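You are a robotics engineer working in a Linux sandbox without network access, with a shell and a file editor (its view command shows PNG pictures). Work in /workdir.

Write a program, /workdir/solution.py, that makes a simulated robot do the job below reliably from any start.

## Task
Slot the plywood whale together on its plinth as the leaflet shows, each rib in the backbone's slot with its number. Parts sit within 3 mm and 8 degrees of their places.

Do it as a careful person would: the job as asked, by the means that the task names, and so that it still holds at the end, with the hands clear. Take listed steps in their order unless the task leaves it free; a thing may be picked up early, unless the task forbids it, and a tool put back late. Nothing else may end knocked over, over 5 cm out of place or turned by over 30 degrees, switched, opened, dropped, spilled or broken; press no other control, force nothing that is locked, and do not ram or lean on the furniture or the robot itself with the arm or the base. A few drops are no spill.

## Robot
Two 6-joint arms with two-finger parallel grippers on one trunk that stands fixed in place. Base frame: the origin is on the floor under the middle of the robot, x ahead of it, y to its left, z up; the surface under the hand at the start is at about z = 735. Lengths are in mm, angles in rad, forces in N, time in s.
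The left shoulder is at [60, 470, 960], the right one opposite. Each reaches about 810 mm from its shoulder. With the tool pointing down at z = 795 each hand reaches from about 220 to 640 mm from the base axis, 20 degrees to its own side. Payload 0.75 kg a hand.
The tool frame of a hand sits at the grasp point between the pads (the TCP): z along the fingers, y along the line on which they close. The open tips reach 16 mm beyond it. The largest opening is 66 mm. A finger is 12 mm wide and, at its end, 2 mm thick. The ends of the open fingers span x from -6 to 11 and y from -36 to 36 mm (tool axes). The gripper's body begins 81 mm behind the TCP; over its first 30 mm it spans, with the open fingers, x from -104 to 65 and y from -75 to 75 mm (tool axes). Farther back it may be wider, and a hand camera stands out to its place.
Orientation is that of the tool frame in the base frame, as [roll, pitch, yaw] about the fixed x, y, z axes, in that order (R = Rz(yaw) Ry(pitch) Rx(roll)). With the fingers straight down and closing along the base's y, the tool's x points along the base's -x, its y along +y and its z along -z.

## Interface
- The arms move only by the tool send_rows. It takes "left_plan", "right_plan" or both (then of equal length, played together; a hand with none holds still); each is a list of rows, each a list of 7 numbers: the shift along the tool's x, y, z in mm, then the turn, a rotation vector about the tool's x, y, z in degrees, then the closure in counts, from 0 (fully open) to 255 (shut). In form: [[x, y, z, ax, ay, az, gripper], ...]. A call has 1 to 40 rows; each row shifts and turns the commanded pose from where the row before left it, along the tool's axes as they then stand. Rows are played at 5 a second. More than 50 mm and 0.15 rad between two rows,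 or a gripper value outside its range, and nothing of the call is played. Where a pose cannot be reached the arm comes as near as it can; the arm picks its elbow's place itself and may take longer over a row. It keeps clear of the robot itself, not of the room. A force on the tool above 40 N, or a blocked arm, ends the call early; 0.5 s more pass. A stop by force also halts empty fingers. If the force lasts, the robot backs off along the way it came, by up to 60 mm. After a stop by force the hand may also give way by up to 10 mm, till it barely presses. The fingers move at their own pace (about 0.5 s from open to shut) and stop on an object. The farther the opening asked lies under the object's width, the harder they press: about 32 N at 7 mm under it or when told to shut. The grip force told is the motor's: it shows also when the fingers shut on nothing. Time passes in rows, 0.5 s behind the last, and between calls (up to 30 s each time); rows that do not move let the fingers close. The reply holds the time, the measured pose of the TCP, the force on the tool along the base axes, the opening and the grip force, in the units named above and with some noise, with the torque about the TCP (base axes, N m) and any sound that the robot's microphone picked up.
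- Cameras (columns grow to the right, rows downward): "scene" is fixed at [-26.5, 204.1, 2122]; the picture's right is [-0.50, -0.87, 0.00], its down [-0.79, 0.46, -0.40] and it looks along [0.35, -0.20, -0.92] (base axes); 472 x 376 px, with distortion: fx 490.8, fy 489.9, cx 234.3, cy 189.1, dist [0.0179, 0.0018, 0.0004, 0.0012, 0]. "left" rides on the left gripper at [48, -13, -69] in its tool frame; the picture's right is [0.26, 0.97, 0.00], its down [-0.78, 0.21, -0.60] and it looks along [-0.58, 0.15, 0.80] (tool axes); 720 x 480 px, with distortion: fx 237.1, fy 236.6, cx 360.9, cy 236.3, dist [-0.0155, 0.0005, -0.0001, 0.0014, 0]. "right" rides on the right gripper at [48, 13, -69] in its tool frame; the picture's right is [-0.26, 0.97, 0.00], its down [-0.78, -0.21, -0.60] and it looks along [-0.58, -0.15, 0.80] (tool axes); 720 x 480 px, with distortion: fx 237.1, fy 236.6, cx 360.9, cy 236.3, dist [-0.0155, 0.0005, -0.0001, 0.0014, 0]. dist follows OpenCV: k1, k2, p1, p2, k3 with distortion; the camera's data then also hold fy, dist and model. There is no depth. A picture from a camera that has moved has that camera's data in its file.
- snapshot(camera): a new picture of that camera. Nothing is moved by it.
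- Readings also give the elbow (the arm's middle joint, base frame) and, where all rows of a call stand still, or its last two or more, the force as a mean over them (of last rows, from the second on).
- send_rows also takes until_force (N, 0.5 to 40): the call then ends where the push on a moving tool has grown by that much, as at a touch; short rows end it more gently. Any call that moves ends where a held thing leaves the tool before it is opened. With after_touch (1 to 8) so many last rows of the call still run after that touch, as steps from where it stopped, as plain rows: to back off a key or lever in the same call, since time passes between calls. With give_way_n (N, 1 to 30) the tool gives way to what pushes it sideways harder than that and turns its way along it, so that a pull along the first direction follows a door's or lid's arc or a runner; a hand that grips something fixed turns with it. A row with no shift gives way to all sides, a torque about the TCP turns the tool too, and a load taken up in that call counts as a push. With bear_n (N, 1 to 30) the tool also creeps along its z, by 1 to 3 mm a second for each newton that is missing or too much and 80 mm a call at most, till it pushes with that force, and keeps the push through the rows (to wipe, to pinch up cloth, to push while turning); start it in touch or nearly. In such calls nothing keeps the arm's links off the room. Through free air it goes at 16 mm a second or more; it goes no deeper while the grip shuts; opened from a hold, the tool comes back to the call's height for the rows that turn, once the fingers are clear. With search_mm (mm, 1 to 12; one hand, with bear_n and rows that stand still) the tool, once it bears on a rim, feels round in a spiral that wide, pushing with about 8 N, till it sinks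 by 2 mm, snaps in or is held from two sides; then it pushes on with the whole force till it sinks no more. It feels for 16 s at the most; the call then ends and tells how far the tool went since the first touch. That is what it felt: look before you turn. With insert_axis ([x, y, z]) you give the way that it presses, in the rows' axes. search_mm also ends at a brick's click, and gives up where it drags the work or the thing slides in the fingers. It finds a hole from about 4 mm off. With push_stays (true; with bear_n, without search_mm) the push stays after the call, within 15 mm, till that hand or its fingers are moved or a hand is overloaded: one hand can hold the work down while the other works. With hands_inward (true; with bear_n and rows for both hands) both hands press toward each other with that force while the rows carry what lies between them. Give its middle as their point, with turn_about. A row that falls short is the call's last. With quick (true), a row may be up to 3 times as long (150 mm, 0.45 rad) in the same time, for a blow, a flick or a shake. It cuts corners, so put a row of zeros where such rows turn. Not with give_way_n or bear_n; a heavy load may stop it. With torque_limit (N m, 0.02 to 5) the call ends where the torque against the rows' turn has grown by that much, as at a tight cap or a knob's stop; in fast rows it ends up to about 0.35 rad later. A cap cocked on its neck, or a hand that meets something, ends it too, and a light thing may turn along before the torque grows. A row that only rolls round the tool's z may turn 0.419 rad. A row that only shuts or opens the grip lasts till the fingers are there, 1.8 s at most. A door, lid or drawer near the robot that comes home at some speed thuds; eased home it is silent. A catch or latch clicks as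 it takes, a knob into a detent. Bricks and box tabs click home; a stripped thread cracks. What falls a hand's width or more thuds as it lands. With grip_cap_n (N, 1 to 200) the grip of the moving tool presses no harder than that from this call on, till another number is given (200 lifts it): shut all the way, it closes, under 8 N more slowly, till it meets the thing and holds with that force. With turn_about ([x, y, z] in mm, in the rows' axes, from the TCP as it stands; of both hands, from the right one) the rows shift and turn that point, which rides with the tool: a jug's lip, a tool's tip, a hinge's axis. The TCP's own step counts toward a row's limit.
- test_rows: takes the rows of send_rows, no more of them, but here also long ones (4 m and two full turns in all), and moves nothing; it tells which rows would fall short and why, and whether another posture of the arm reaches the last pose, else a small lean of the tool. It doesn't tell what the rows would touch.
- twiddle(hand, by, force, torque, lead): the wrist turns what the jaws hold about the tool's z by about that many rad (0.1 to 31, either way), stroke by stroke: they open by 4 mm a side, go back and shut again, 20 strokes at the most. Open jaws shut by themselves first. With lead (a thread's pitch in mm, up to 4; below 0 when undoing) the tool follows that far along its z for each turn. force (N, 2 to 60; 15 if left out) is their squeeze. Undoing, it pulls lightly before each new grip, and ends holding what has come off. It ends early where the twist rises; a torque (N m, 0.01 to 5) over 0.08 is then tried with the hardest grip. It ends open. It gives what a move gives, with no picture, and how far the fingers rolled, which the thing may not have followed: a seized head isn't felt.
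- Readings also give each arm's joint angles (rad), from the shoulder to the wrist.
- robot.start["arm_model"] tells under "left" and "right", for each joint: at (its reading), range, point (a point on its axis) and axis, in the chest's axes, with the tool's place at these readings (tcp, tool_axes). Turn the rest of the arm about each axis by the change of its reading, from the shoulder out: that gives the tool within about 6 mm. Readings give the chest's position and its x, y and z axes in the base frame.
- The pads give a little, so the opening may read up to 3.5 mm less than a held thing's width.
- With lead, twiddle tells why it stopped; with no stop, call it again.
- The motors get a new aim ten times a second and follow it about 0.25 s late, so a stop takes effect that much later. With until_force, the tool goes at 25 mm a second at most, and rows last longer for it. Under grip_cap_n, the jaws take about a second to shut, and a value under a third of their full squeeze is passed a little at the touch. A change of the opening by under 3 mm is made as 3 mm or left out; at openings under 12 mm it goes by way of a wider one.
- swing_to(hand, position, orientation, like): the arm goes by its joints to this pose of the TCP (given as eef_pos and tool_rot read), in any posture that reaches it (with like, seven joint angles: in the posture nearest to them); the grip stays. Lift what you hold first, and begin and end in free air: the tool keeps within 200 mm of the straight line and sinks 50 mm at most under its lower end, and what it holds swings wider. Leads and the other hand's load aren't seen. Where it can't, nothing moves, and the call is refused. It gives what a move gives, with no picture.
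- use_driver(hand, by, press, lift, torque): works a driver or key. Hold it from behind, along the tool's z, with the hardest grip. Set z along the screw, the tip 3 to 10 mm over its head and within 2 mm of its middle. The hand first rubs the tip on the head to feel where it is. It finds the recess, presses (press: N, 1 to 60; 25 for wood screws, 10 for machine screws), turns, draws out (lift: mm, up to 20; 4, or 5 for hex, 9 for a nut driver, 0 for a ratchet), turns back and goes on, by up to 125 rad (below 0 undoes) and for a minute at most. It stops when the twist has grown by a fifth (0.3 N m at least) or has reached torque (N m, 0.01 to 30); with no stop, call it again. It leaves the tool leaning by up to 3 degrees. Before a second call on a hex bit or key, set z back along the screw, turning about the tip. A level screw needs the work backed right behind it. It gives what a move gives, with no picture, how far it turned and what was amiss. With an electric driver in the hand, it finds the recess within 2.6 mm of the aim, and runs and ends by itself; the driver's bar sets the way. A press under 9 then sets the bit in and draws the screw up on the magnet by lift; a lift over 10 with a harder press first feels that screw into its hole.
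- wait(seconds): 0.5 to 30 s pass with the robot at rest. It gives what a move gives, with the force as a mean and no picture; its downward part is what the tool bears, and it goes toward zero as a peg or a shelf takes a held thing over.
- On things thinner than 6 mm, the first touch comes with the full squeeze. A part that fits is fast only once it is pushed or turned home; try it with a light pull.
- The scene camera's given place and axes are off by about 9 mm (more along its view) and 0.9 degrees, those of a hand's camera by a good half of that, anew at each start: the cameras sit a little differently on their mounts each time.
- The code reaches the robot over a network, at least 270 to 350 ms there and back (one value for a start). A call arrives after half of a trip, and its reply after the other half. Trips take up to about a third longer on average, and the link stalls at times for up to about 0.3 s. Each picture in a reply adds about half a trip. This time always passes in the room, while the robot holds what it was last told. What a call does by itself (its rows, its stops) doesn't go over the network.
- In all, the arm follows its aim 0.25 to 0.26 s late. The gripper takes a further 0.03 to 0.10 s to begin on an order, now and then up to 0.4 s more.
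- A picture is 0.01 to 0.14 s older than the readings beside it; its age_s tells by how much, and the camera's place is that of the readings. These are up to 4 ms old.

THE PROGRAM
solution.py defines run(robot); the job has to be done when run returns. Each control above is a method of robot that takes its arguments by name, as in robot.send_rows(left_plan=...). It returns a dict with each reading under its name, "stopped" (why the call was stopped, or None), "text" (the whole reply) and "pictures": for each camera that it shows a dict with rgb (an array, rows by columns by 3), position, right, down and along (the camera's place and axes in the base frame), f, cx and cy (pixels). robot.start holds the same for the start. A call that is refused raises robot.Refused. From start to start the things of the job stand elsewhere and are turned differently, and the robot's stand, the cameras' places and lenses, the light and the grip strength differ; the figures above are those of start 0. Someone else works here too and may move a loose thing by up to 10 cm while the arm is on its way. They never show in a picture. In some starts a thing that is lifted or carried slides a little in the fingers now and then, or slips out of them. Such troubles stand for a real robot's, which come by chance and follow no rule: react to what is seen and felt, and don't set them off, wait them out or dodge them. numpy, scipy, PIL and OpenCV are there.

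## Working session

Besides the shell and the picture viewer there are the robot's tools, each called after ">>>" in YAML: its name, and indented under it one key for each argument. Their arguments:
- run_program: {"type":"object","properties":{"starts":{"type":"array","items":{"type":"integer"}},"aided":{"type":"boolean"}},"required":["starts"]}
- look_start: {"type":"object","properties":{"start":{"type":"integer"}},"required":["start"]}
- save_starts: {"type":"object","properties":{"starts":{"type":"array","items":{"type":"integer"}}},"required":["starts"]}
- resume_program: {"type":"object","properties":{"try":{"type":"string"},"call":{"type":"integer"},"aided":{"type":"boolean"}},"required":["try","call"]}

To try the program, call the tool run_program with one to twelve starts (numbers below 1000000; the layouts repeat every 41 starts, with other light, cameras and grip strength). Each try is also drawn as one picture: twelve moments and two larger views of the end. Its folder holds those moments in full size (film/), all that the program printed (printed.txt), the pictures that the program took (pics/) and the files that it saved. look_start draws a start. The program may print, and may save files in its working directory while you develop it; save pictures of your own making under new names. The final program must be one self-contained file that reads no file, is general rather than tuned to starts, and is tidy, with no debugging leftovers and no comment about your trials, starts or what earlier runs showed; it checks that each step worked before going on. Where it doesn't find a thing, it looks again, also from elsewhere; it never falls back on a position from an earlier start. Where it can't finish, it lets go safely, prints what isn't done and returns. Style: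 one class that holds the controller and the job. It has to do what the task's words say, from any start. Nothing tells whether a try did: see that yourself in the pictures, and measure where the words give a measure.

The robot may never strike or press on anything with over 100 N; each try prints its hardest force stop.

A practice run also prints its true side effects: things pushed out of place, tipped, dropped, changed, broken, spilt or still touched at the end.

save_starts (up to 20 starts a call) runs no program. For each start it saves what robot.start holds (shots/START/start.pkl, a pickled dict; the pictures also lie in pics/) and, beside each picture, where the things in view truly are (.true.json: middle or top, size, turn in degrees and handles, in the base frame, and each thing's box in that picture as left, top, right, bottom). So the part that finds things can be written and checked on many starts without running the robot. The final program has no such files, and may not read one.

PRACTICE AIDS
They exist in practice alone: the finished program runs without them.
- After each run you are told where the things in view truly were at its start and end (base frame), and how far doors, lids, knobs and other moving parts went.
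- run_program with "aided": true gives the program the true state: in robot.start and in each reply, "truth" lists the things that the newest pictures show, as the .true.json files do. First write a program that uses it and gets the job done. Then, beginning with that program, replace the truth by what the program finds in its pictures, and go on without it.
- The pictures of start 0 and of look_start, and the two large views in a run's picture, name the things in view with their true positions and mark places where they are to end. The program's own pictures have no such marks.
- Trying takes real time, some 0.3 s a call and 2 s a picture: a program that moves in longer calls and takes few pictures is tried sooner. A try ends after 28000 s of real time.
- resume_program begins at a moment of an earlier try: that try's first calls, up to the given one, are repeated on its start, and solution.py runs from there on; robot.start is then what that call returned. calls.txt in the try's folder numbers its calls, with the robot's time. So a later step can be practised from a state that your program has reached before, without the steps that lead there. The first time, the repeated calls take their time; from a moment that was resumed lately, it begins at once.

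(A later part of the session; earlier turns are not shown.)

```bash
cd /workdir && ls && wc -l src/*.py && cat src/a_geom.py src/b_model.py
```

```text
F.pkl
G6.pkl
ba2.py
base.py
bone.pkl
bone2.pkl
build.sh
cal.pkl
cal2.pkl
cams.pkl
dev.py
ed.py
ex_a.py
ex_b.py
ex_c.py
ex_d.py
fake.py
fing.pkl
fluke.pkl
held.pkl
ja.py
jp.py
kin.py
lg.sh
lib.py
mounts.pkl
old
parts.pkl
parts.py
pics
pl.py
rackfr.pkl
rk.py
runs
shots
shp.py
solution.py
src
st.py
start0
t.py
t2.py
t3.py
v
vw.py
worlds.pkl
  244 src/a_geom.py
  235 src/b_model.py
  281 src/c_vision.py
  359 src/d_core.py
   83 src/e_plan.py
  284 src/f_job.py
   56 src/x_log.py
 1542 total
from functools import lru_cache
from heapq import heappop, heappush
from itertools import product
from types import SimpleNamespace as Record

import cv2
import numpy as np
from scipy.linalg import block_diag
from scipy.spatial.transform import Rotation


# ---------------------------------------------------------------- poses (4 x 4 matrices, mm)

def rot(vector):
    """Rotation matrix of a rotation vector (rad)."""
    return cv2.Rodrigues(np.array(vector, float))[0]


def rotvec(matrix):
    return Rotation.from_matrix(matrix[:3, :3]).as_rotvec()


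def pose(shift=(0, 0, 0), rotation=None):
    out = np.eye(4)
    out[:3, 3] = shift
    if rotation is not None:
        out[:3, :3] = rotation
    return out


def move(x=0.0, y=0.0, z=0.0):
    return pose((x, y, z))


def turn(axis, degrees):
    return pose(rotation=rot(np.radians(degrees) * np.eye(3)["xyz".index(axis)]))


def inv(p):
    return pose(-p[:3, :3].T @ p[:3, 3], p[:3, :3].T)


def twist(six):
    """Pose of a shift (mm) and a rotation vector (rad)."""
    return pose(six[:3], rot(six[3:]))


def untwist(p):
    return np.r_[p[:3, 3], rotvec(p)]


def adjoint(p):
    """Turns a twist in the axes of p into the same twist in the axes that p is given in."""
    out = np.zeros((6, 6))
    out[:3, :3] = out[3:, 3:] = p[:3, :3]
    out[:3, 3:] = np.cross(p[:3, 3], p[:3, :3].T).T
    return out


def between(a, b, share):
    return pose(a[:3, 3] + share * (b[:3, 3] - a[:3, 3]), a[:3, :3] @ rot(share * rotvec(inv(a) @ b)))


def apart(a, b):
    """How far two poses differ, in mm at a hand's length from their origin."""
    return np.linalg.norm(untwist(inv(a) @ b) * (1, 1, 1, 150, 150, 150))


def apply(p, points):
    return np.asarray(points, float) @ p[:3, :3].T + p[:3, 3]


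def spread(shift, degrees):
    """Standard deviations of a twist from those of its shift (mm) and its turn (degrees)."""
    return np.r_[np.ones(3) * shift, np.radians(np.ones(3) * degrees)]


def heading(p):
    """Direction of a pose's x axis on the table, in degrees."""
    return np.degrees(np.arctan2(p[1, 0], p[0, 0]))


def level(p, z):
    """The upright pose at height z that is nearest to p."""
    return move(p[0, 3], p[1, 3], z) @ turn("z", heading(p))


DOWN = turn("y", 180)


def facing(target, distance, yaw=0.0, pitch=0.0, roll=0.0):
    """Tool pose that points at the target from a distance: straight down unless pitched or rolled."""
    return move(*target) @ turn("z", yaw) @ turn("y", -pitch) @ turn("x", roll) @ DOWN @ move(z=-distance)


# ---------------------------------------------------------------- arm kinematics

def arm_geometry(model, chest):
    """Link lengths of an arm: waist, shoulder, elbow and a wrist whose three axes meet."""
    shoulder, elbow, wrist, tcp = apply(chest, [*np.array(model["point"])[[1, 3, 5]], model["tcp"]])
    upper = np.linalg.norm(elbow - shoulder)
    return Record(shoulder=shoulder, upper=upper, fore=np.linalg.norm(wrist - elbow),
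                  hand=np.linalg.norm(tcp - wrist), limits=np.delete(model["range"], 2, 0),
                  crook=np.arccos((elbow - shoulder)[2] / upper) - model["at"][1])


def joint_frames(arm, joints):
    """The frame behind each joint, and last the tool's."""
    waist, shoulder, elbow, roll, pitch, spin = np.degrees(joints)
    crook = np.degrees(arm.crook)
    frames = [move(*arm.shoulder) @ turn("z", -waist)]
    for link in (turn("y", shoulder + crook), move(z=arm.upper) @ turn("y", elbow - crook),
                 move(z=arm.fore) @ turn("z", -roll), turn("y", pitch), turn("z", -spin), move(z=arm.hand)):
        frames.append(frames[-1] @ link)
    return frames


def tool_at(arm, joints):
    return joint_frames(arm, joints)[-1]


def wrist_offset(arm, tool):
    return tool[:3, 3] - arm.hand * tool[:3, 2] - arm.shoulder


def joints_for(arm, tool):
    """Joint angles for a tool pose; the arm stretches toward one that is too far."""
    x, y, z = offset = wrist_offset(arm, tool)
    far = np.linalg.norm(offset)
    bend = np.arccos(np.clip((far ** 2 - arm.upper ** 2 - arm.fore ** 2) / (2 * arm.upper * arm.fore), -1, 1))
    waist = -np.arctan2(y, x)
    slope = np.arctan2(np.hypot(x, y), z) - np.arctan2(arm.fore * np.sin(bend), arm.upper + arm.fore * np.cos(bend))
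    wrist = rot((0, -slope - bend, 0)) @ rot((0, 0, waist)) @ tool[:3, :3]
    return np.array([waist, slope - arm.crook, bend + arm.crook, -np.arctan2(wrist[1, 2], wrist[0, 2]),
                     np.arccos(np.clip(wrist[2, 2], -1, 1)), -np.arctan2(wrist[2, 1], -wrist[2, 0])])


def reach_margin(arm, tool):
    """How far (mm, or hundredths of a radian) a tool pose lies inside what the arm does well."""
    joints = joints_for(arm, tool)
    room = np.minimum(joints - arm.limits[:, 0], arm.limits[:, 1] - joints)
    far = np.linalg.norm(wrist_offset(arm, tool))
    return min(arm.upper + arm.fore - 4 - far, far - 230, 100 * (room.min() - 0.06), 100 * (joints[4] - 0.3))


def raised(arm, tool, height):
    """A tool pose lifted, and drawn in toward the shoulder if it were out of reach otherwise."""
    tool = move(z=height) @ tool
    x, y, z = wrist_offset(arm, tool)
    keep = min(1, np.sqrt((arm.upper + arm.fore - 4) ** 2 - z * z) / np.hypot(x, y))
    return move(x * (keep - 1), y * (keep - 1)) @ tool


def true_tool(arm, reading, errors):
    """Where the tool truly is at a reading, and how it twists with each of the arm's errors.

    These are a twist of the tool, a twist of the stand, the joints' zeros and the joints' sag.
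    """
    joints = joints_for(arm, reading)
    frames = joint_frames(arm, joints)
    axes = np.array([adjoint(inv(frames[-1]) @ frame)[:, axis] for frame, axis in zip(frames, (5, 4, 4, 5, 4, 5))]).T
    axes *= (-1, 1, 1, -1, 1, -1)
    sag = np.r_[reading[2, :3], np.cross((0, 0, -100), reading[2, :3])] @ axes / 400
    stand = adjoint(inv(reading) @ move(*arm.shoulder))
    bent = inv(frames[-1]) @ tool_at(arm, joints + errors[12:18] + sag * errors[18:])
    tool = reading @ twist(stand @ errors[6:12]) @ bent @ twist(errors[:6])
    return tool, np.hstack([np.eye(6), stand, axes, axes * sag])


ARM_ERRORS = np.r_[spread(1.5, 1), spread(1.5, 0.2), 0.01, 0.012, 0.012, 0.05, 0.05, 0.05, np.full(6, 0.01)]


# ---------------------------------------------------------------- meshes

def mesh(points, faces, materials):
    points = np.array(points, float)
    normals = np.array([np.cross(points[f], np.roll(points[f], -1, 0)).sum(0) for f in faces])
    sides = {}
    for k, face in enumerate(faces):
        for a, b in zip(face, np.roll(face, -1)):
            sides.setdefault((min(a, b), max(a, b)), []).append(k)
    return Record(points=points, faces=[np.array(f) for f in faces], materials=np.array(materials),
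                  normals=normals / np.linalg.norm(normals, axis=1)[:, None],
                  first=np.array([f[0] for f in faces]), edges=np.array(list(sides)),
                  edge_faces=np.array([(s[0], s[-1]) for s in sides.values()]))


def edge_points(shape, spacing):
    a, b = shape.points[shape.edges.T]
    return np.vstack([np.linspace(p, q, int(np.linalg.norm(q - p) / spacing) + 1, endpoint=False) for p, q in zip(a, b)])


def gap(shape, points):
    """Least distance of points from a convex mesh (or a little less); negative if one is inside."""
    offsets = np.einsum("ij,ij->i", shape.normals, shape.points[shape.first])
    return (shape.normals @ points.T - offsets[:, None]).max(0).min(initial=np.inf)


def anticlockwise(outline):
    outline = np.array(outline, float)
    return outline if cv2.contourArea(outline.astype("f4"), True) > 0 else outline[::-1]


def loft(low, high, cap, rim, marks=()):
    """Solid between two outlines in space; marks are (outline, material) patches upon it."""
    n = len(low)
    points = [*low, *high]
    faces = [list(range(n - 1, -1, -1)), list(range(n, 2 * n))]
    faces += [[k, (k + 1) % n, n + (k + 1) % n, n + k] for k in range(n)]
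    materials = [cap, cap] + [rim] * n
    for outline, material in marks:
        faces.append(list(range(len(points), len(points) + len(outline))))
        points += list(outline)
        materials.append(material)
    return mesh(points, faces, materials)


def slab(outline, low, high, cap, rim, marks=(), frame=np.eye(4)):
    """An outline in x and y drawn out along z, with flat marks on both faces."""
    def at(shape, z):
        return apply(frame, np.c_[anticlockwise(shape), np.full(len(shape), z)])
    patches = [(at(shape, high + 0.05), material) for shape, material in marks]
    patches += [(at(shape, low - 0.05)[::-1], material) for shape, material in marks]
    return loft(at(outline, low), at(outline, high), cap, rim, patches)


def joined(*shapes):
    starts = np.cumsum([0] + [len(shape.points) for shape in shapes])
    return mesh(np.vstack([shape.points for shape in shapes]),
                [face + start for shape, start in zip(shapes, starts) for face in shape.faces],
                np.concatenate([shape.materials for shape in shapes]))


def box(x0, x1, y0, y1, corner=0.0):
    if not corner:
        return [(x0, y0), (x1, y0), (x1, y1), (x0, y1)]
    return [(x0 + corner, y0), (x1 - corner, y0), (x1, y0 + corner), (x1, y1 - corner),
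            (x1 - corner, y1), (x0 + corner, y1), (x0, y1 - corner), (x0, y0 + corner)]


def mirrored(half):
    """A whole outline from its right half."""
    return list(half) + [(-x, y) for x, y in reversed(half) if x]



# ---------------------------------------------------------------- the kit, as measured (mm)

UNKNOWN, HIDDEN, BLACK, PLY, BURNT, BLUE, WHITE, CHERRY, GREY, SEA, TEAL, SKY, TABLE, INK = range(14)
PALETTE = np.array([(90, 90, 90), (12, 12, 12), (14, 13, 12), (175, 140, 90), (62, 40, 28), (52, 82, 120),
                    (175, 165, 152), (170, 115, 76), (116, 108, 100), (42, 68, 145), (32, 122, 112),
                    (88, 122, 168), (66, 60, 56), (30, 20, 14)], float)
TABLE_TOP = 735.0
UPRIGHT = turn("x", 90)


def plate(outline, face, rim=BURNT, marks=()):
    """A part cut from 6 mm sheet: it stands in the x-z plane, its foot at z = 0."""
    return slab(outline, -3, 3, face, rim, marks, UPRIGHT)


def block(x0, x1, y0, y1, z0, z1, material=HIDDEN):
    return slab(box(x0, x1, y0, y1), z0, z1, material, material)


def bounding_box(shape):
    return block(*np.c_[shape.points.min(0), shape.points.max(0)].ravel())


def mouth(x, y, length, width):
    return box(x - length / 2, x + length / 2, y - width / 2, y + width / 2), INK


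def notch(x, edge, end):
    """The outline of a slot with a flared mouth, from left to right."""
    throat = edge + np.sign(end - edge) * 4
    return [(x - 5.1, edge), (x - 3.15, throat), (x - 3.15, end), (x + 3.15, end), (x + 3.15, throat), (x + 5.1, edge)]


def tab(length, depth):
    return [(length / 2 - 1.5, 0), (length / 2, 2), (length / 2, depth)]


TAB_DEPTH = 14.0
RIB_SIZES = [(52, 67.2), (58, 74.4), (62, 80.2), (64, 83), (62, 81), (59.2, 77.2), (55, 72.7), (50, 67),
             (45.2, 60.5), (40, 54.1), (36, 48.5), (32, 42.9)]
RIB_SLOT_SHARE = 0.461
RIB_SLOTS = [(-148 + 24 * k, 32.4 if k > 8 else 34, 17.2 + 1.35 * max(k - 8, 0)) for k in range(12)]
LEG_SLOTS = {"front leg": -88, "hind leg": 32}


def rib_outline(number):
    width, height = RIB_SIZES[number - 1]
    angles = np.radians([-57, -43, -28, -14, *np.linspace(0, 90, 8)])
    rise = np.where(angles < 0, -0.545, 0.53) * abs(np.sin(angles)) ** 0.84
    side = np.c_[width / 2 * np.round(np.cos(angles), 9) ** 0.84, height * np.round(0.47 + rise, 3)].tolist()
    if number == 3:
        side[1:5] = [(26.4, 13.6), (36.2, 14.3), (69, 9), (61.5, 21.8), (31.2, 40.2)]
    return mirrored(notch(0, 0, RIB_SLOT_SHARE * height)[3:] + side)


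WAVE = mirrored(tab(100, TAB_DEPTH) + [(70, TAB_DEPTH)] + [
    (70 - k * 70 / 12, (25.2, 26.1, 28, 31.2, 36)[min(k % 8, 8 - k % 8)]) for k in range(13)])
NAME_PLATE = mirrored(tab(70, TAB_DEPTH) + [(48, TAB_DEPTH), (48, 30), (44, 34)])
LEG = mirrored(tab(44, TAB_DEPTH) + [(28, TAB_DEPTH), (28, 18), (15.1, 34.2), (13.2, 86)] + notch(0, 86, 72.3)[:2:-1])
SPOUT = mirrored(notch(0, 0, 14)[3:] + [(11.5, 0), (11.5, 22.6), (7.6, 34), (13, 43.3), (22.1, 39.8), (25.2, 48.2),
                                        (17.1, 57.2), (7.2, 54.4), (0, 64.2)])
FLUKE = mirrored([(0, -19.3), (8.9, -18.8), (22, -16.1), (41, -3.2), (53.9, 22), (32.1, 19.2), (13, 12.3), (0, 16.1)])
BACKBONE = ([(-155, 0), (-158, -8.2), (-170, -16.2), (-190, -18.2), (-212, -15.2), (-229, -5.3), (-236.3, 10),
             (-238.5, 29.3), (-230.5, 48.9), (-214.7, 60)] + notch(-188.1, 62, 48)
            + [(-170, 62), (-161, 52), (-157, 36)] + [point for slot in RIB_SLOTS for point in notch(*slot)]
            + [(140, 32), (164.8, 40.2), (176, 52.1), (182.8, 52.1), (182.8, 63.5), (184.6, 66), (195.4, 66),
               (197.2, 63.5), (197.2, 52.1), (204.2, 52.1), (197.6, 39.2), (177.8, 24.7), (149, 14.5), (45, 0)]
            + notch(32, 0, 7.8)[::-1] + notch(-88, 0, 7.8)[::-1])
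EYE = [(-184.6 + 4 * np.cos(a), 26 + 4 * np.sin(a)) for a in np.arange(12) * np.pi / 6]

OUTLINES = {"name plate": NAME_PLATE, "teal wave": WAVE, "blue wave": WAVE, "front leg": LEG, "hind leg": LEG,
            "backbone": BACKBONE, **{f"rib {k}": rib_outline(k) for k in range(1, 13)}, "fluke": FLUKE, "spout": SPOUT}
LOOKS = {"name plate": (BLACK, BLACK), "teal wave": (TEAL, TEAL), "blue wave": (SEA, SEA), "front leg": (PLY,),
         "hind leg": (PLY,), "backbone": (PLY, BURNT, [(EYE, INK)]), "spout": (WHITE,),
         "fluke": (SKY, BURNT, [mouth(0, 0, 7.8, 15.8)]),
         **{f"rib {k + 1}": ((PLY, BLUE, WHITE)[k % 3],) for k in range(12)}}
RACKS = {"left rack": {"blue wave": (0, -135), "rib 1": (46, -81), "spout": (-46, -81), "rib 2": (46, -27),
                       "rib 6": (-46, -27), "rib 3": (0, 27), "rib 4": (46, 81), "rib 5": (-46, 81),
                       "front leg": (0, 135)},
         "right rack": {"name plate": (0, -135), "teal wave": (0, -81), "rib 10": (46, -27), "rib 12": (-46, -27),
                        "rib 11": (46, 27), "rib 9": (-46, 27), "rib 7": (46, 81), "rib 8": (-46, 81),
                        "hind leg": (0, 135)}}
RACK_DEPTH = 12.5
BRACKET = mirrored([(21.9, 5.5), (21.9, 19.2), (12.2, 35.3)])


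def face_points(name, spacing):
    """A grid on both faces of a part."""
    outline = np.array(OUTLINES[name], "f4")
    grid = product(*[np.arange(low, high, spacing) for low, high in zip(outline.min(0), outline.max(0))])
    return np.array([(x, y, z) for x, z in grid if cv2.pointPolygonTest(outline, (x, z), False) >= 0 for y in (-3, 3)])


def rack_mouth(name, x, y):
    points = edge_points(SHAPES[name], 0.5)
    return mouth(x, y, 2 * points[points[:, 2] < RACK_DEPTH, 0].max() + 0.5, 6.5)


SHAPES = {name: plate(outline, *LOOKS[name]) for name, outline in OUTLINES.items()}
SHAPES.update({rack: slab(box(-92, 92, -158, 158, 8), 0, 16.3, GREY, GREY,
                          [rack_mouth(name, x, y) for name, (x, y) in slots.items()])
               for rack, slots in RACKS.items()})
SHAPES["plinth"] = slab(box(-165, 165, -63, 63, 14), 0, 20, CHERRY, BURNT,
                        [mouth(-78, 46.9, 102.5, 8.55), mouth(78, 46.9, 102.5, 8.55), mouth(60, -50, 72.5, 8.6),
                         *[mouth(x, 0, 8.6, 46.5) for x in LEG_SLOTS.values()]])
SHAPES["rest"] = joined(slab(box(-158.2, 42.2, -24.2, 24.2, 5.4), 0, 5.5, PLY, BURNT),
                        *[slab(BRACKET, -5.9, 5.9, PLY, BURNT, (), move(x) @ turn("z", 90) @ UPRIGHT) for x in (-124, 8)])
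SHAPES["block"] = block(-12, 12, -10, 10, 0, 17.6)
SHAPES["leaflet"] = slab(box(-280, 280, 0, 304), -100, 0, HIDDEN, HIDDEN, (), turn("x", 60))
SHAPES["trunk"] = block(-200, 175, -600, 600, -300, -108)
CONVEX = ("plinth", "left rack", "right rack", "leaflet", "trunk")
EDGE_POINTS = {name: edge_points(shape, 8 if name in CONVEX else 3) for name, shape in SHAPES.items()}
SKIN_POINTS = {**EDGE_POINTS, **{name: np.vstack([EDGE_POINTS[name], face_points(name, 4)]) for name in OUTLINES}}

# Where each part waits, and how deep it sits there.
STORES = {name: (rack, move(x, y, 4), RACK_DEPTH) for rack, slots in RACKS.items() for name, (x, y) in slots.items()}
STORES["backbone"] = ("rest", move(z=21.5), 14)
STORES["fluke"] = ("block", move(z=20.6) @ turn("x", -90), 0)

# Where each part belongs, in the leaflet's order, and how far above that it meets the mouths of its slots.
ACROSS = turn("z", 90)
SEATS = {"name plate": ("plinth", move(60, -50, 8), (12,)),
         "teal wave": ("plinth", move(78, 46.9, 8), (12,)),
         "blue wave": ("plinth", move(-78, 46.9, 8), (12,)),
         **{leg: ("plinth", move(x, 0, 8) @ ACROSS, (12,)) for leg, x in LEG_SLOTS.items()},
         "backbone": ("plinth", move(z=71.8), (22, 8)),
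         **{f"rib {k + 1}": ("backbone", move(x, 0, end - RIB_SLOT_SHARE * size[1]) @ ACROSS,
                             (edge - end + RIB_SLOT_SHARE * size[1], edge - end))
            for k, ((x, edge, end), size) in enumerate(zip(RIB_SLOTS, RIB_SIZES))},
         "fluke": ("backbone", move(190, 0, 55.1) @ turn("z", -90) @ turn("x", -90), (14,)),
         "spout": ("backbone", move(-188.1, 0, 32) @ ACROSS, (30, 15))}


# ---------------------------------------------------------------- the hand, in the tool's frame

def finger(side, material):
    tip = [(-2.46, 0.05, 16.5), (7.46, 0, 16), (7.46, 1.8, 16), (-2.46, 1.8, 16.5)]
    root = [(-23.1, 5.75, -40), (18.35, 6.2, -40), (18.35, 26.95, -40), (-23.1, 26.95, -40)]
    return loft(*[(np.array(ring) * (1, side, 1))[::side] for ring in (root, tip)], material, material)


def knuckle(side):
    front = [(-20, 3, -22), (16, 3, -22), (16, 27, -22), (-20, 27, -22)]
    back = [(-32, 2, -72), (31, 2, -72), (31, 62, -72), (-32, 62, -72)]
    return loft(*[(np.array(ring) * (1, side, 1))[::side] for ring in (back, front)], HIDDEN, HIDDEN)


JAWS = {(side, shown): (finger(side, BLACK if shown else HIDDEN), knuckle(side))
        for side in (1, -1) for shown in (False, True)}
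PALM = [block(-32, 32, -75, 75, -120, -72), block(-106, -30, -28, 28, -158, -88),
        block(30, 66, -26, 26, -100, -58), block(-36, 36, -36, 36, -235, -120)]
PAD = move(2.5, 0, 8)


def jaws(opening, shown=False):
    return [(shape, move(y=side * opening / 2)) for side in (1, -1) for shape in JAWS[side, shown]]


def hand_solids(opening):
    return jaws(opening) + [(shape, np.eye(4)) for shape in PALM]


@lru_cache(maxsize=64)
def hand_points(opening):
    return np.vstack([apply(place, edge_points(shape, 8)) for shape, place in hand_solids(opening)])


# ---------------------------------------------------------------- ways to hold a part

def face_anchors(name):
    """Points of a part that the fingers may aim at, each with a cost."""
    if name == "backbone":
        return [((x, 8), ((x + 64) / 25) ** 2) for x in (-64, -40, -88, -16, -112, -136)]
    if "wave" in name:
        return [((x, 22), abs(x) / 50) for x in (0, -47, 47, -60, 60)]
    if name == "name plate":
        return [((x, 20), abs(x) / 50) for x in (0, -30, 30)]
    if name == "fluke":
        return [((x, 4), 1) for x in (-30, 30)]
    height = max(z for _, z in OUTLINES[name])
    return [((0, share * height), cost) for share, cost in ((0.6, 0), (0.4, 0.3))]


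def face_grasps(name):
    """Pad poses in a part's frame with a finger on each face, leaning in the part's plane."""
    outline = np.array(OUTLINES[name], "f4")
    hull = cv2.convexHull(outline) if "leg" in name or "rib" in name and name != "rib 3" else outline
    for anchor, cost in face_anchors(name):
        for lean in (0, -15, 15, -30, 30, -45, 45, -60, 60, -75, 75, -105, 105):
            back = np.array([np.sin(np.radians(lean)), np.cos(np.radians(lean))])
            edge = max(far for far in range(-20, 80) if cv2.pointPolygonTest(hull, tuple(anchor + far * back), False) >= 0)
            for depth, more in ((9, 0), (5.5, 1.5), (2, 4)):
                x, z = anchor + (edge - depth) * back
                yield move(x, 0, z) @ turn("y", lean) @ DOWN, 6.0, 22.0, cost + more + (lean / 35) ** 2


def edge_grasps(name):
    """Pad poses in a part's frame with a finger on each of two opposite edges, tilted out of its plane."""
    if name == "fluke":
        for tilt in (0, -20, 20, -40, 40):
            for cant in (0, 13, 26):
                sin, cos = np.sin(np.radians(cant)), np.cos(np.radians(cant))
                pad = move(z=-1.6) @ turn("x", -90 - cant) @ turn("y", tilt) @ move(z=abs(17.7 * sin - 3 * cos) - 5.5)
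                yield pad, 35.4 * cos + 6 * sin, 12.0, (tilt / 35) ** 2 + cant / 6
        return
    if name == "backbone":
        for x in (-52, -76, -28, -100, -4, -124):
            for tilt in (-25, 25, -36, 36, -45, 45, -54, 54, -63, 63):
                pad = move(x, 0, 25) @ turn("x", tilt) @ move(z=6.7) @ ACROSS @ DOWN
                yield pad, 41.7, 3.0, 3 + ((x + 64) / 25) ** 2 + (tilt / 45) ** 2
        return
    if "leg" in name:
        holds = [(0, 76, 27.1, 14, 1.5)]
    elif "rib" in name and name != "rib 3":
        width, height = RIB_SIZES[int(name[4:]) - 1]
        holds = [(0, 0.47 * height + up, width - abs(up) / 10, min(12, 66 - width), 3 + abs(up) / 8) for up in (2, 12, -10)]
    else:
        holds = []
    for x, z, width, slack, cost in holds:
        for tilt in (0, -12, 12, -24, 24, -36, 36, -50, 50, -70, 70):
            yield move(x, 0, z) @ turn("x", tilt) @ ACROSS @ DOWN, width, slack, cost + (tilt / 35) ** 2


def grasps_of(name):
    """Each way to hold a part: the tool's pose in its frame, the width held and the room to open beyond that."""
    for pad, width, slack, cost in [*face_grasps(name), *edge_grasps(name)]:
        for flip in (0, 180):
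            tool = pad @ turn("z", flip) @ inv(PAD)
            if min(gap(shape, apply(inv(tool @ place), EDGE_POINTS[name])) for shape, place in hand_solids(width + 2)) > -0.3:
                yield Record(tool=tool, width=width, slack=slack, cost=cost)


GRASPS = {name: list(grasps_of(name)) for name in OUTLINES}
```

```bash
cd /workdir && cat src/c_vision.py
```

```text
# ---------------------------------------------------------------- pictures

NEAR = 12.0


def make_view(picture):
    """A picture with its lens; `pose` is the camera's pose as the robot gives it."""
    axes = np.array([picture["right"], picture["down"], picture["along"]], float).T
    rgb = np.asarray(picture["rgb"], "f4")
    return Record(rgb=rgb, size=np.array(rgb.shape[1::-1]),
                  pose=pose(picture["position"], Rotation.from_matrix(axes).as_matrix()),
                  focal=np.array([picture["f"], picture.get("fy", picture["f"])]),
                  centre=np.array([picture["cx"], picture["cy"]]),
                  dist=np.array(picture.get("dist", np.zeros(5)), float))


def project(view, points):
    """Undistorted pixels of points in the camera's frame."""
    return points[..., :2] / np.maximum(points[..., 2:], 1e-3) * view.focal + view.centre


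def colours_at(view, pixels):
    """The picture's colours at a 2-D array of undistorted pixels."""
    x, y = np.moveaxis(np.clip((pixels - view.centre) / view.focal, -3, 3), -1, 0)
    k1, k2, p1, p2 = view.dist[:4]
    r2 = x * x + y * y
    radial = 1 + k1 * r2 + k2 * r2 * r2
    u = (x * radial + 2 * p1 * x * y + p2 * (r2 + 2 * x * x)) * view.focal[0] + view.centre[0]
    v = (y * radial + p1 * (r2 + 2 * y * y) + 2 * p2 * x * y) * view.focal[1] + view.centre[1]
    return cv2.remap(view.rgb, u.astype("f4"), v.astype("f4"), cv2.INTER_LINEAR,
                     borderMode=cv2.BORDER_REPLICATE)


def clip_near(polygon):
    out = []
    for a, b in zip(polygon, np.roll(polygon, -1, 0)):
        if a[2] >= NEAR:
            out.append(a)
        if (a[2] >= NEAR) != (b[2] >= NEAR):
            out.append(a + (b - a) * (NEAR - a[2]) / (b[2] - a[2]))
    return np.array(out)


def render(view, bodies):
    """Which face of which body each pixel shows; bodies are (mesh, pose in the camera's frame)."""
    width, height = view.size
    face_at = np.zeros((height, width), np.int32)
    nearness = np.zeros((height, width), "f4")
    columns, rows = np.arange(width, dtype="f4"), np.arange(height, dtype="f4")[:, None]
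    planes, materials, shades, starts = [np.zeros((1, 3))], [[UNKNOWN]], [[1.0]], []
    count = 1
    for shape, place in bodies:
        points = apply(place, shape.points)
        normals = shape.normals @ place[:3, :3].T
        offsets = np.einsum("ij,ij->i", normals, points[shape.first])
        plane = normals / np.minimum(offsets, -1e-6)[:, None]
        plane[:, :2] /= view.focal
        plane[:, 2] -= plane[:, :2] @ view.centre
        pixels = project(view, points)
        ahead = points[:, 2] >= NEAR
        outside = (pixels.max(0) < 0).any() or (pixels.min(0) > view.size).any()
        for k in np.flatnonzero(offsets < -1e-3) if ahead.any() and not outside else ():
            face = shape.faces[k]
            if not ahead[face].any():
                continue
            outline = pixels[face] if ahead[face].all() else project(view, clip_near(points[face]))
            x0, y0 = np.maximum(outline.min(0), 0).astype(int)
            x1, y1 = np.minimum(outline.max(0) + 2, view.size).astype(int)
            if x1 <= x0 or y1 <= y0:
                continue
            mask = np.zeros((y1 - y0, x1 - x0), np.uint8)
            cv2.fillPoly(mask, [np.round((outline - (x0, y0)) * 16).astype(np.int32)], 1, shift=4)
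            a, b, c = plane[k].astype("f4")
            near = np.minimum(a * columns[x0:x1] + b * rows[y0:y1] + c,
                              1 / max(points[face, 2].min(), NEAR) * 1.001)
            front = (mask > 0) & (near > nearness[y0:y1, x0:x1])
            nearness[y0:y1, x0:x1][front] = near[front]
            face_at[y0:y1, x0:x1][front] = count + k
        starts.append(count)
        count += len(plane)
        planes.append(plane)
        materials.append(shape.materials)
        shades.append(0.45 + 0.55 * np.maximum(normals @ view.pose[2, :3], 0))
    return Record(face_at=face_at, planes=np.vstack(planes), starts=starts,
                  materials=np.concatenate(materials), shades=np.concatenate(shades))


def edge_samples(view, bodies, wanted, spacing):
    """Points on the visible edges of the wanted bodies, with the materials on either side."""
    drawn = render(view, bodies)
    found = []
    for index in wanted:
        shape, place = bodies[index]
        points = apply(place, shape.points)
        a, b = points[shape.edges[:, 0]], points[shape.edges[:, 1]]
        depth = np.maximum(np.minimum(a[:, 2], b[:, 2]), 50)
        counts = np.clip(np.round(np.linalg.norm(b - a, axis=1) * view.focal[0] / depth / spacing), 1, 90)
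        counts = counts.astype(int)
        edge = np.repeat(np.arange(len(a)), counts)
        share = (np.arange(len(edge)) - np.repeat(np.cumsum(counts) - counts, counts) + 0.5) / counts[edge]
        along = (b - a)[edge]
        spot = a[edge] + along * share[:, None]
        pixel = project(view, spot)
        tangent = project(view, spot + 1e-3 * along) - pixel
        length = np.linalg.norm(tangent, axis=1) + 1e-12
        normal = tangent[:, ::-1] * (1, -1) / length[:, None]
        keep = (spot[:, 2] > NEAR) & (pixel > 7).all(1) & (pixel < view.size - 8).all(1) & (length > 2e-3)
        keep &= (length * 1e3 / counts[edge] > 0.4 * spacing) | (np.arange(len(edge)) % 2 == 0)
        edge, spot, pixel, normal = edge[keep], spot[keep], pixel[keep], normal[keep]
        beside = np.round(pixel[:, None] + normal[:, None] * np.array([-2.8, -1.6, 1.6, 2.8])[:, None]).astype(int)
        faces = drawn.face_at[beside[..., 1], beside[..., 0]]
        material = drawn.materials[faces]
        own = shape.edge_faces[edge] + drawn.starts[index]
        keep = (faces[:, 1:3, None] == own[:, None]).any((1, 2))
        near = np.einsum("nkj,nj->nk", drawn.planes[faces[:, 1:3]], np.c_[pixel, np.ones(len(pixel))])
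        keep &= (near * spot[:, 2:] < 1.004).all(1)
        keep &= (material[:, 0] == material[:, 1]) & (material[:, 2] == material[:, 3])
        keep &= (material[:, 1] != material[:, 2]) & (material != HIDDEN).all(1)
        found.append((spot[keep], pixel[keep], normal[keep], material[keep, 1:3],
                      drawn.shades[faces[keep, 1:3]], np.full(keep.sum(), index)))
    spot, pixel, normal, sides, shades, body = [np.concatenate(column) for column in zip(*found)]
    first, second = np.moveaxis(PALETTE[sides] * shades[..., None], 1, 0)
    size = np.linalg.norm(second - first, axis=1) + 1e-6
    sure = np.clip(size / (0.3 * np.linalg.norm(first + second, axis=1)) - 0.3, 0, 1) * (sides != UNKNOWN).all(1)
    return Record(spot=spot, pixel=pixel, normal=normal, sides=sides, shades=shades, body=body,
                  step=(second - first) / size[:, None], sure=sure)


def tint(colour):
    """Hue of a colour, drawn toward grey where it is too dark to tell."""
    logs = np.log(colour + 14.0)
    return np.stack([logs[..., 0] - logs[..., 1], logs[..., 2] - logs[..., 1]], -1)


def likeness(colour, material, light):
    """How well colours fit a material (0 to 1), whatever the shade that it lies in."""
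    expected = PALETTE[material]
    ratio = (colour.sum(-1) + 6) / (expected.sum(-1) + 6)
    shade = np.clip(ratio, 0.3 * light, 1.7)
    miss = ((tint(colour) - tint(expected * shade[..., None])) ** 2).sum(-1) / 0.2 ** 2
    miss = miss + (np.log(ratio / shade) / 0.3) ** 2
    return np.where(material == UNKNOWN, 0.6, np.exp(-0.5 * miss))


def edge_candidates(view, samples, reach, keep=4):
    """The best few colour steps on each sample's normal: their offsets (px) and scores."""
    steps = np.arange(-reach - 3, reach + 4)
    line = samples.pixel[:, None] + samples.normal[:, None] * steps[:, None]
    across = samples.normal[:, None, ::-1] * (1, -1)
    profile = sum(colours_at(view, line + across * k) for k in (-1, 0, 1)) / 3
    before, after = profile[:, :-4], profile[:, 4:]
    slope = profile[:, 3:-1] - profile[:, 1:-3]
    size = np.linalg.norm(slope, axis=-1)
    agree = np.einsum("ntc,nc->nt", slope, samples.step) / (size + 1e-6)
    sure = samples.sure[:, None]
    agree = (1 - sure) * (0.8 + 0.2 * agree) + sure * np.clip(0.35 + 0.9 * agree, 0, 1)
    contrast = size / (7 + 0.08 * np.linalg.norm(before + after, axis=-1) / 2)
    score = contrast ** 2 / (1 + contrast ** 2) * agree
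    for side, colour in enumerate((before, after)):
        score *= 0.2 + 0.8 * likeness(colour, samples.sides[:, side, None], samples.shades[:, side, None])
    low, mid, high = size[:, :-2], size[:, 1:-1], size[:, 2:]
    score = np.where((mid >= low) & (mid > high), score[:, 1:-1], 0)
    offset = steps[3:-3] + 0.5 * (high - low) / np.maximum(2 * mid - low - high, 1e-6)
    best = np.argsort(-score, 1)[:, :keep]
    score = np.take_along_axis(score, best, 1)
    return np.where(score > 0, np.take_along_axis(offset, best, 1), 0), score


def sensitivity(view, samples, frame):
    """How far each sample moves along its normal (px) under a twist of the given frame."""
    gain = samples.normal * view.focal / samples.spot[:, 2:]
    pull = np.c_[gain, -(gain * samples.spot[:, :2]).sum(1) / samples.spot[:, 2]] @ frame[:3, :3]
    return np.c_[pull, np.cross(apply(inv(frame), samples.spot), pull)]


SAMPLE_WEIGHT = 0.25


def settle(jacobian, offset, score, start, widths):
    """Robust least squares on the candidates, with a unit prior on every parameter."""
    now = start.copy()
    for width in widths:
        miss = offset - (jacobian @ (now - start))[:, None]
        weight = score * np.exp(-0.5 * (miss / width) ** 2)
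        weight /= weight.sum(1, keepdims=True) + 0.12
        weight *= SAMPLE_WEIGHT / width ** 2
        info = (jacobian.T * weight.sum(1)) @ jacobian + np.eye(len(now))
        now = now + np.linalg.solve(info, jacobian.T @ (weight * miss).sum(1) - now)
    return now, info


def support(offset, score, shift, width):
    return (score * np.exp(-0.5 * ((offset - shift[:, None]) / width) ** 2)).max(1)


def best_start(jacobian, offset, score, start, reach):
    """Tries many draws from the prior and settles the most promising of them."""
    draws = np.random.default_rng(0).normal(size=(200 * reach, len(start))) - start
    draws[0] = 0
    grid = np.arange(-reach - 1, reach + 2)
    table = (score[:, None] * np.exp(-0.5 * ((offset[:, None] - grid[:, None]) / (1.5 + reach / 16)) ** 2)).max(2)
    table[:, [0, -1]] = 0
    some = np.arange(0, len(score), max(1, len(score) // 300))
    cells = np.clip(np.round(draws @ jacobian[some].T).astype(int) + reach + 1, 0, len(grid) - 1)
    results = []
    for k in [0, *np.argsort(-table[some, cells].sum(1))[:9]]:
        shifted = offset - (jacobian @ draws[k])[:, None]
        now, _ = settle(jacobian, shifted, score, start + draws[k], np.geomspace(3 + reach / 10, 1, 10))
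        merit = support(offset, score, jacobian @ (now - start), 1.2).sum() - now @ now
        results.append((merit, now))
    return max(results, key=lambda result: result[0])[1]


def refine(view, bodies, wanted, slopes, state, reach):
    """One round of laying the wanted bodies' edges on the picture's, looking at most `reach` px aside.

    slopes[k] tells how body k twists with each of the unknowns, which now stand at `state`.
    """
    samples = edge_samples(view, bodies, wanted, 4 if reach < 8 else 6)
    samples.state, samples.info, samples.hit, samples.reach = state, np.eye(len(state)), np.zeros(0, bool), 3
    if not len(samples.spot):
        return samples
    jacobian = np.zeros((len(samples.spot), len(state)))
    for k in wanted:
        jacobian[samples.body == k] = sensitivity(view, samples, bodies[k][1])[samples.body == k] @ slopes[k]
    reach = samples.reach = int(min(reach, 5 + 3.5 * np.percentile(np.linalg.norm(jacobian, axis=1), 90)))
    offset, score = edge_candidates(view, samples, reach, 4 + reach // 12)
    if reach >= 8:
        samples.state = best_start(jacobian, offset, score, state, reach)
    else:
        widths = (2.5, 2, 1.5, 1.2, 1, 1, 0.8, 0.8) if reach > 3 else (1.2, 1, 0.8, 0.7, 0.6, 0.6)
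        samples.state, samples.info = settle(jacobian, offset, score, state, widths)
    samples.shift = jacobian @ (samples.state - state)
    samples.hit = support(offset, score, samples.shift, 1.0) > 0.12
    return samples


def flattened(view, plane, half, cell):
    """The picture as it lies on a plane (given in the camera's frame), and where the plane is in it."""
    x, y = np.meshgrid(*[np.arange(-n, n + 1) * cell for n in half])
    points = apply(plane, np.dstack([x, y, 0 * x]))
    pixels = project(view, points)
    return colours_at(view, pixels), (points[..., 2] > NEAR) & (pixels > 0).all(2) & (pixels < view.size - 1).all(2)


def template(eye, bodies, plane, half, cell):
    """How bodies on the table would look from the eye, flattened on a plane (all in the base frame)."""
    along = plane[:3, 3] - eye
    distance = np.linalg.norm(along)
    aim = pose(eye, Rotation.align_vectors([along], [(0, 0, 1)])[0].as_matrix())
    size = int(2.6 * np.hypot(*half))
    view = Record(size=np.array([size, size]), focal=np.full(2, distance / cell), centre=np.full(2, size / 2),
                  dist=np.zeros(5), pose=aim)
    drawn = render(view, [(shape, inv(aim) @ place) for shape, place in bodies])
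    colours = PALETTE[np.where(drawn.materials == UNKNOWN, TABLE, drawn.materials)] * drawn.shades[:, None]
    view.rgb = cv2.GaussianBlur(colours[drawn.face_at].astype("f4"), (0, 0), 0.9)
    return flattened(view, inv(aim) @ plane, half, cell)[0]


def best_match(view, eye, bodies, middle, span, angles, cell):
    """Slides and turns the bodies over the table about `middle`; gives the best likeness and move."""
    points = np.vstack([apply(inv(middle) @ place, shape.points) for shape, place in bodies])
    half = ((abs(points[:, :2]).max(0) + 12) / cell).astype(int)
    model = np.sqrt(template(eye[:3, 3], bodies, middle, half, cell))
    slide = int(span / cell)
    best = (-1.0, np.eye(4))
    for angle in angles:
        plane = middle @ turn("z", angle)
        picture, inside = flattened(view, inv(eye) @ plane, half + slide, cell)
        picture[~inside] = PALETTE[TABLE]
        scores = cv2.matchTemplate(np.sqrt(picture) + grain(picture.shape), model, cv2.TM_CCOEFF_NORMED)
        _, score, _, at = cv2.minMaxLoc(scores)
        if score > best[0]:
            best = (score, plane @ move(*(np.array(at) - slide) * cell) @ inv(middle))
    return best


def grain(shape):
    """A little noise, so that a blank stretch of table is like nothing."""
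    return np.random.default_rng(0).normal(0, 0.35, shape).astype("f4")
```

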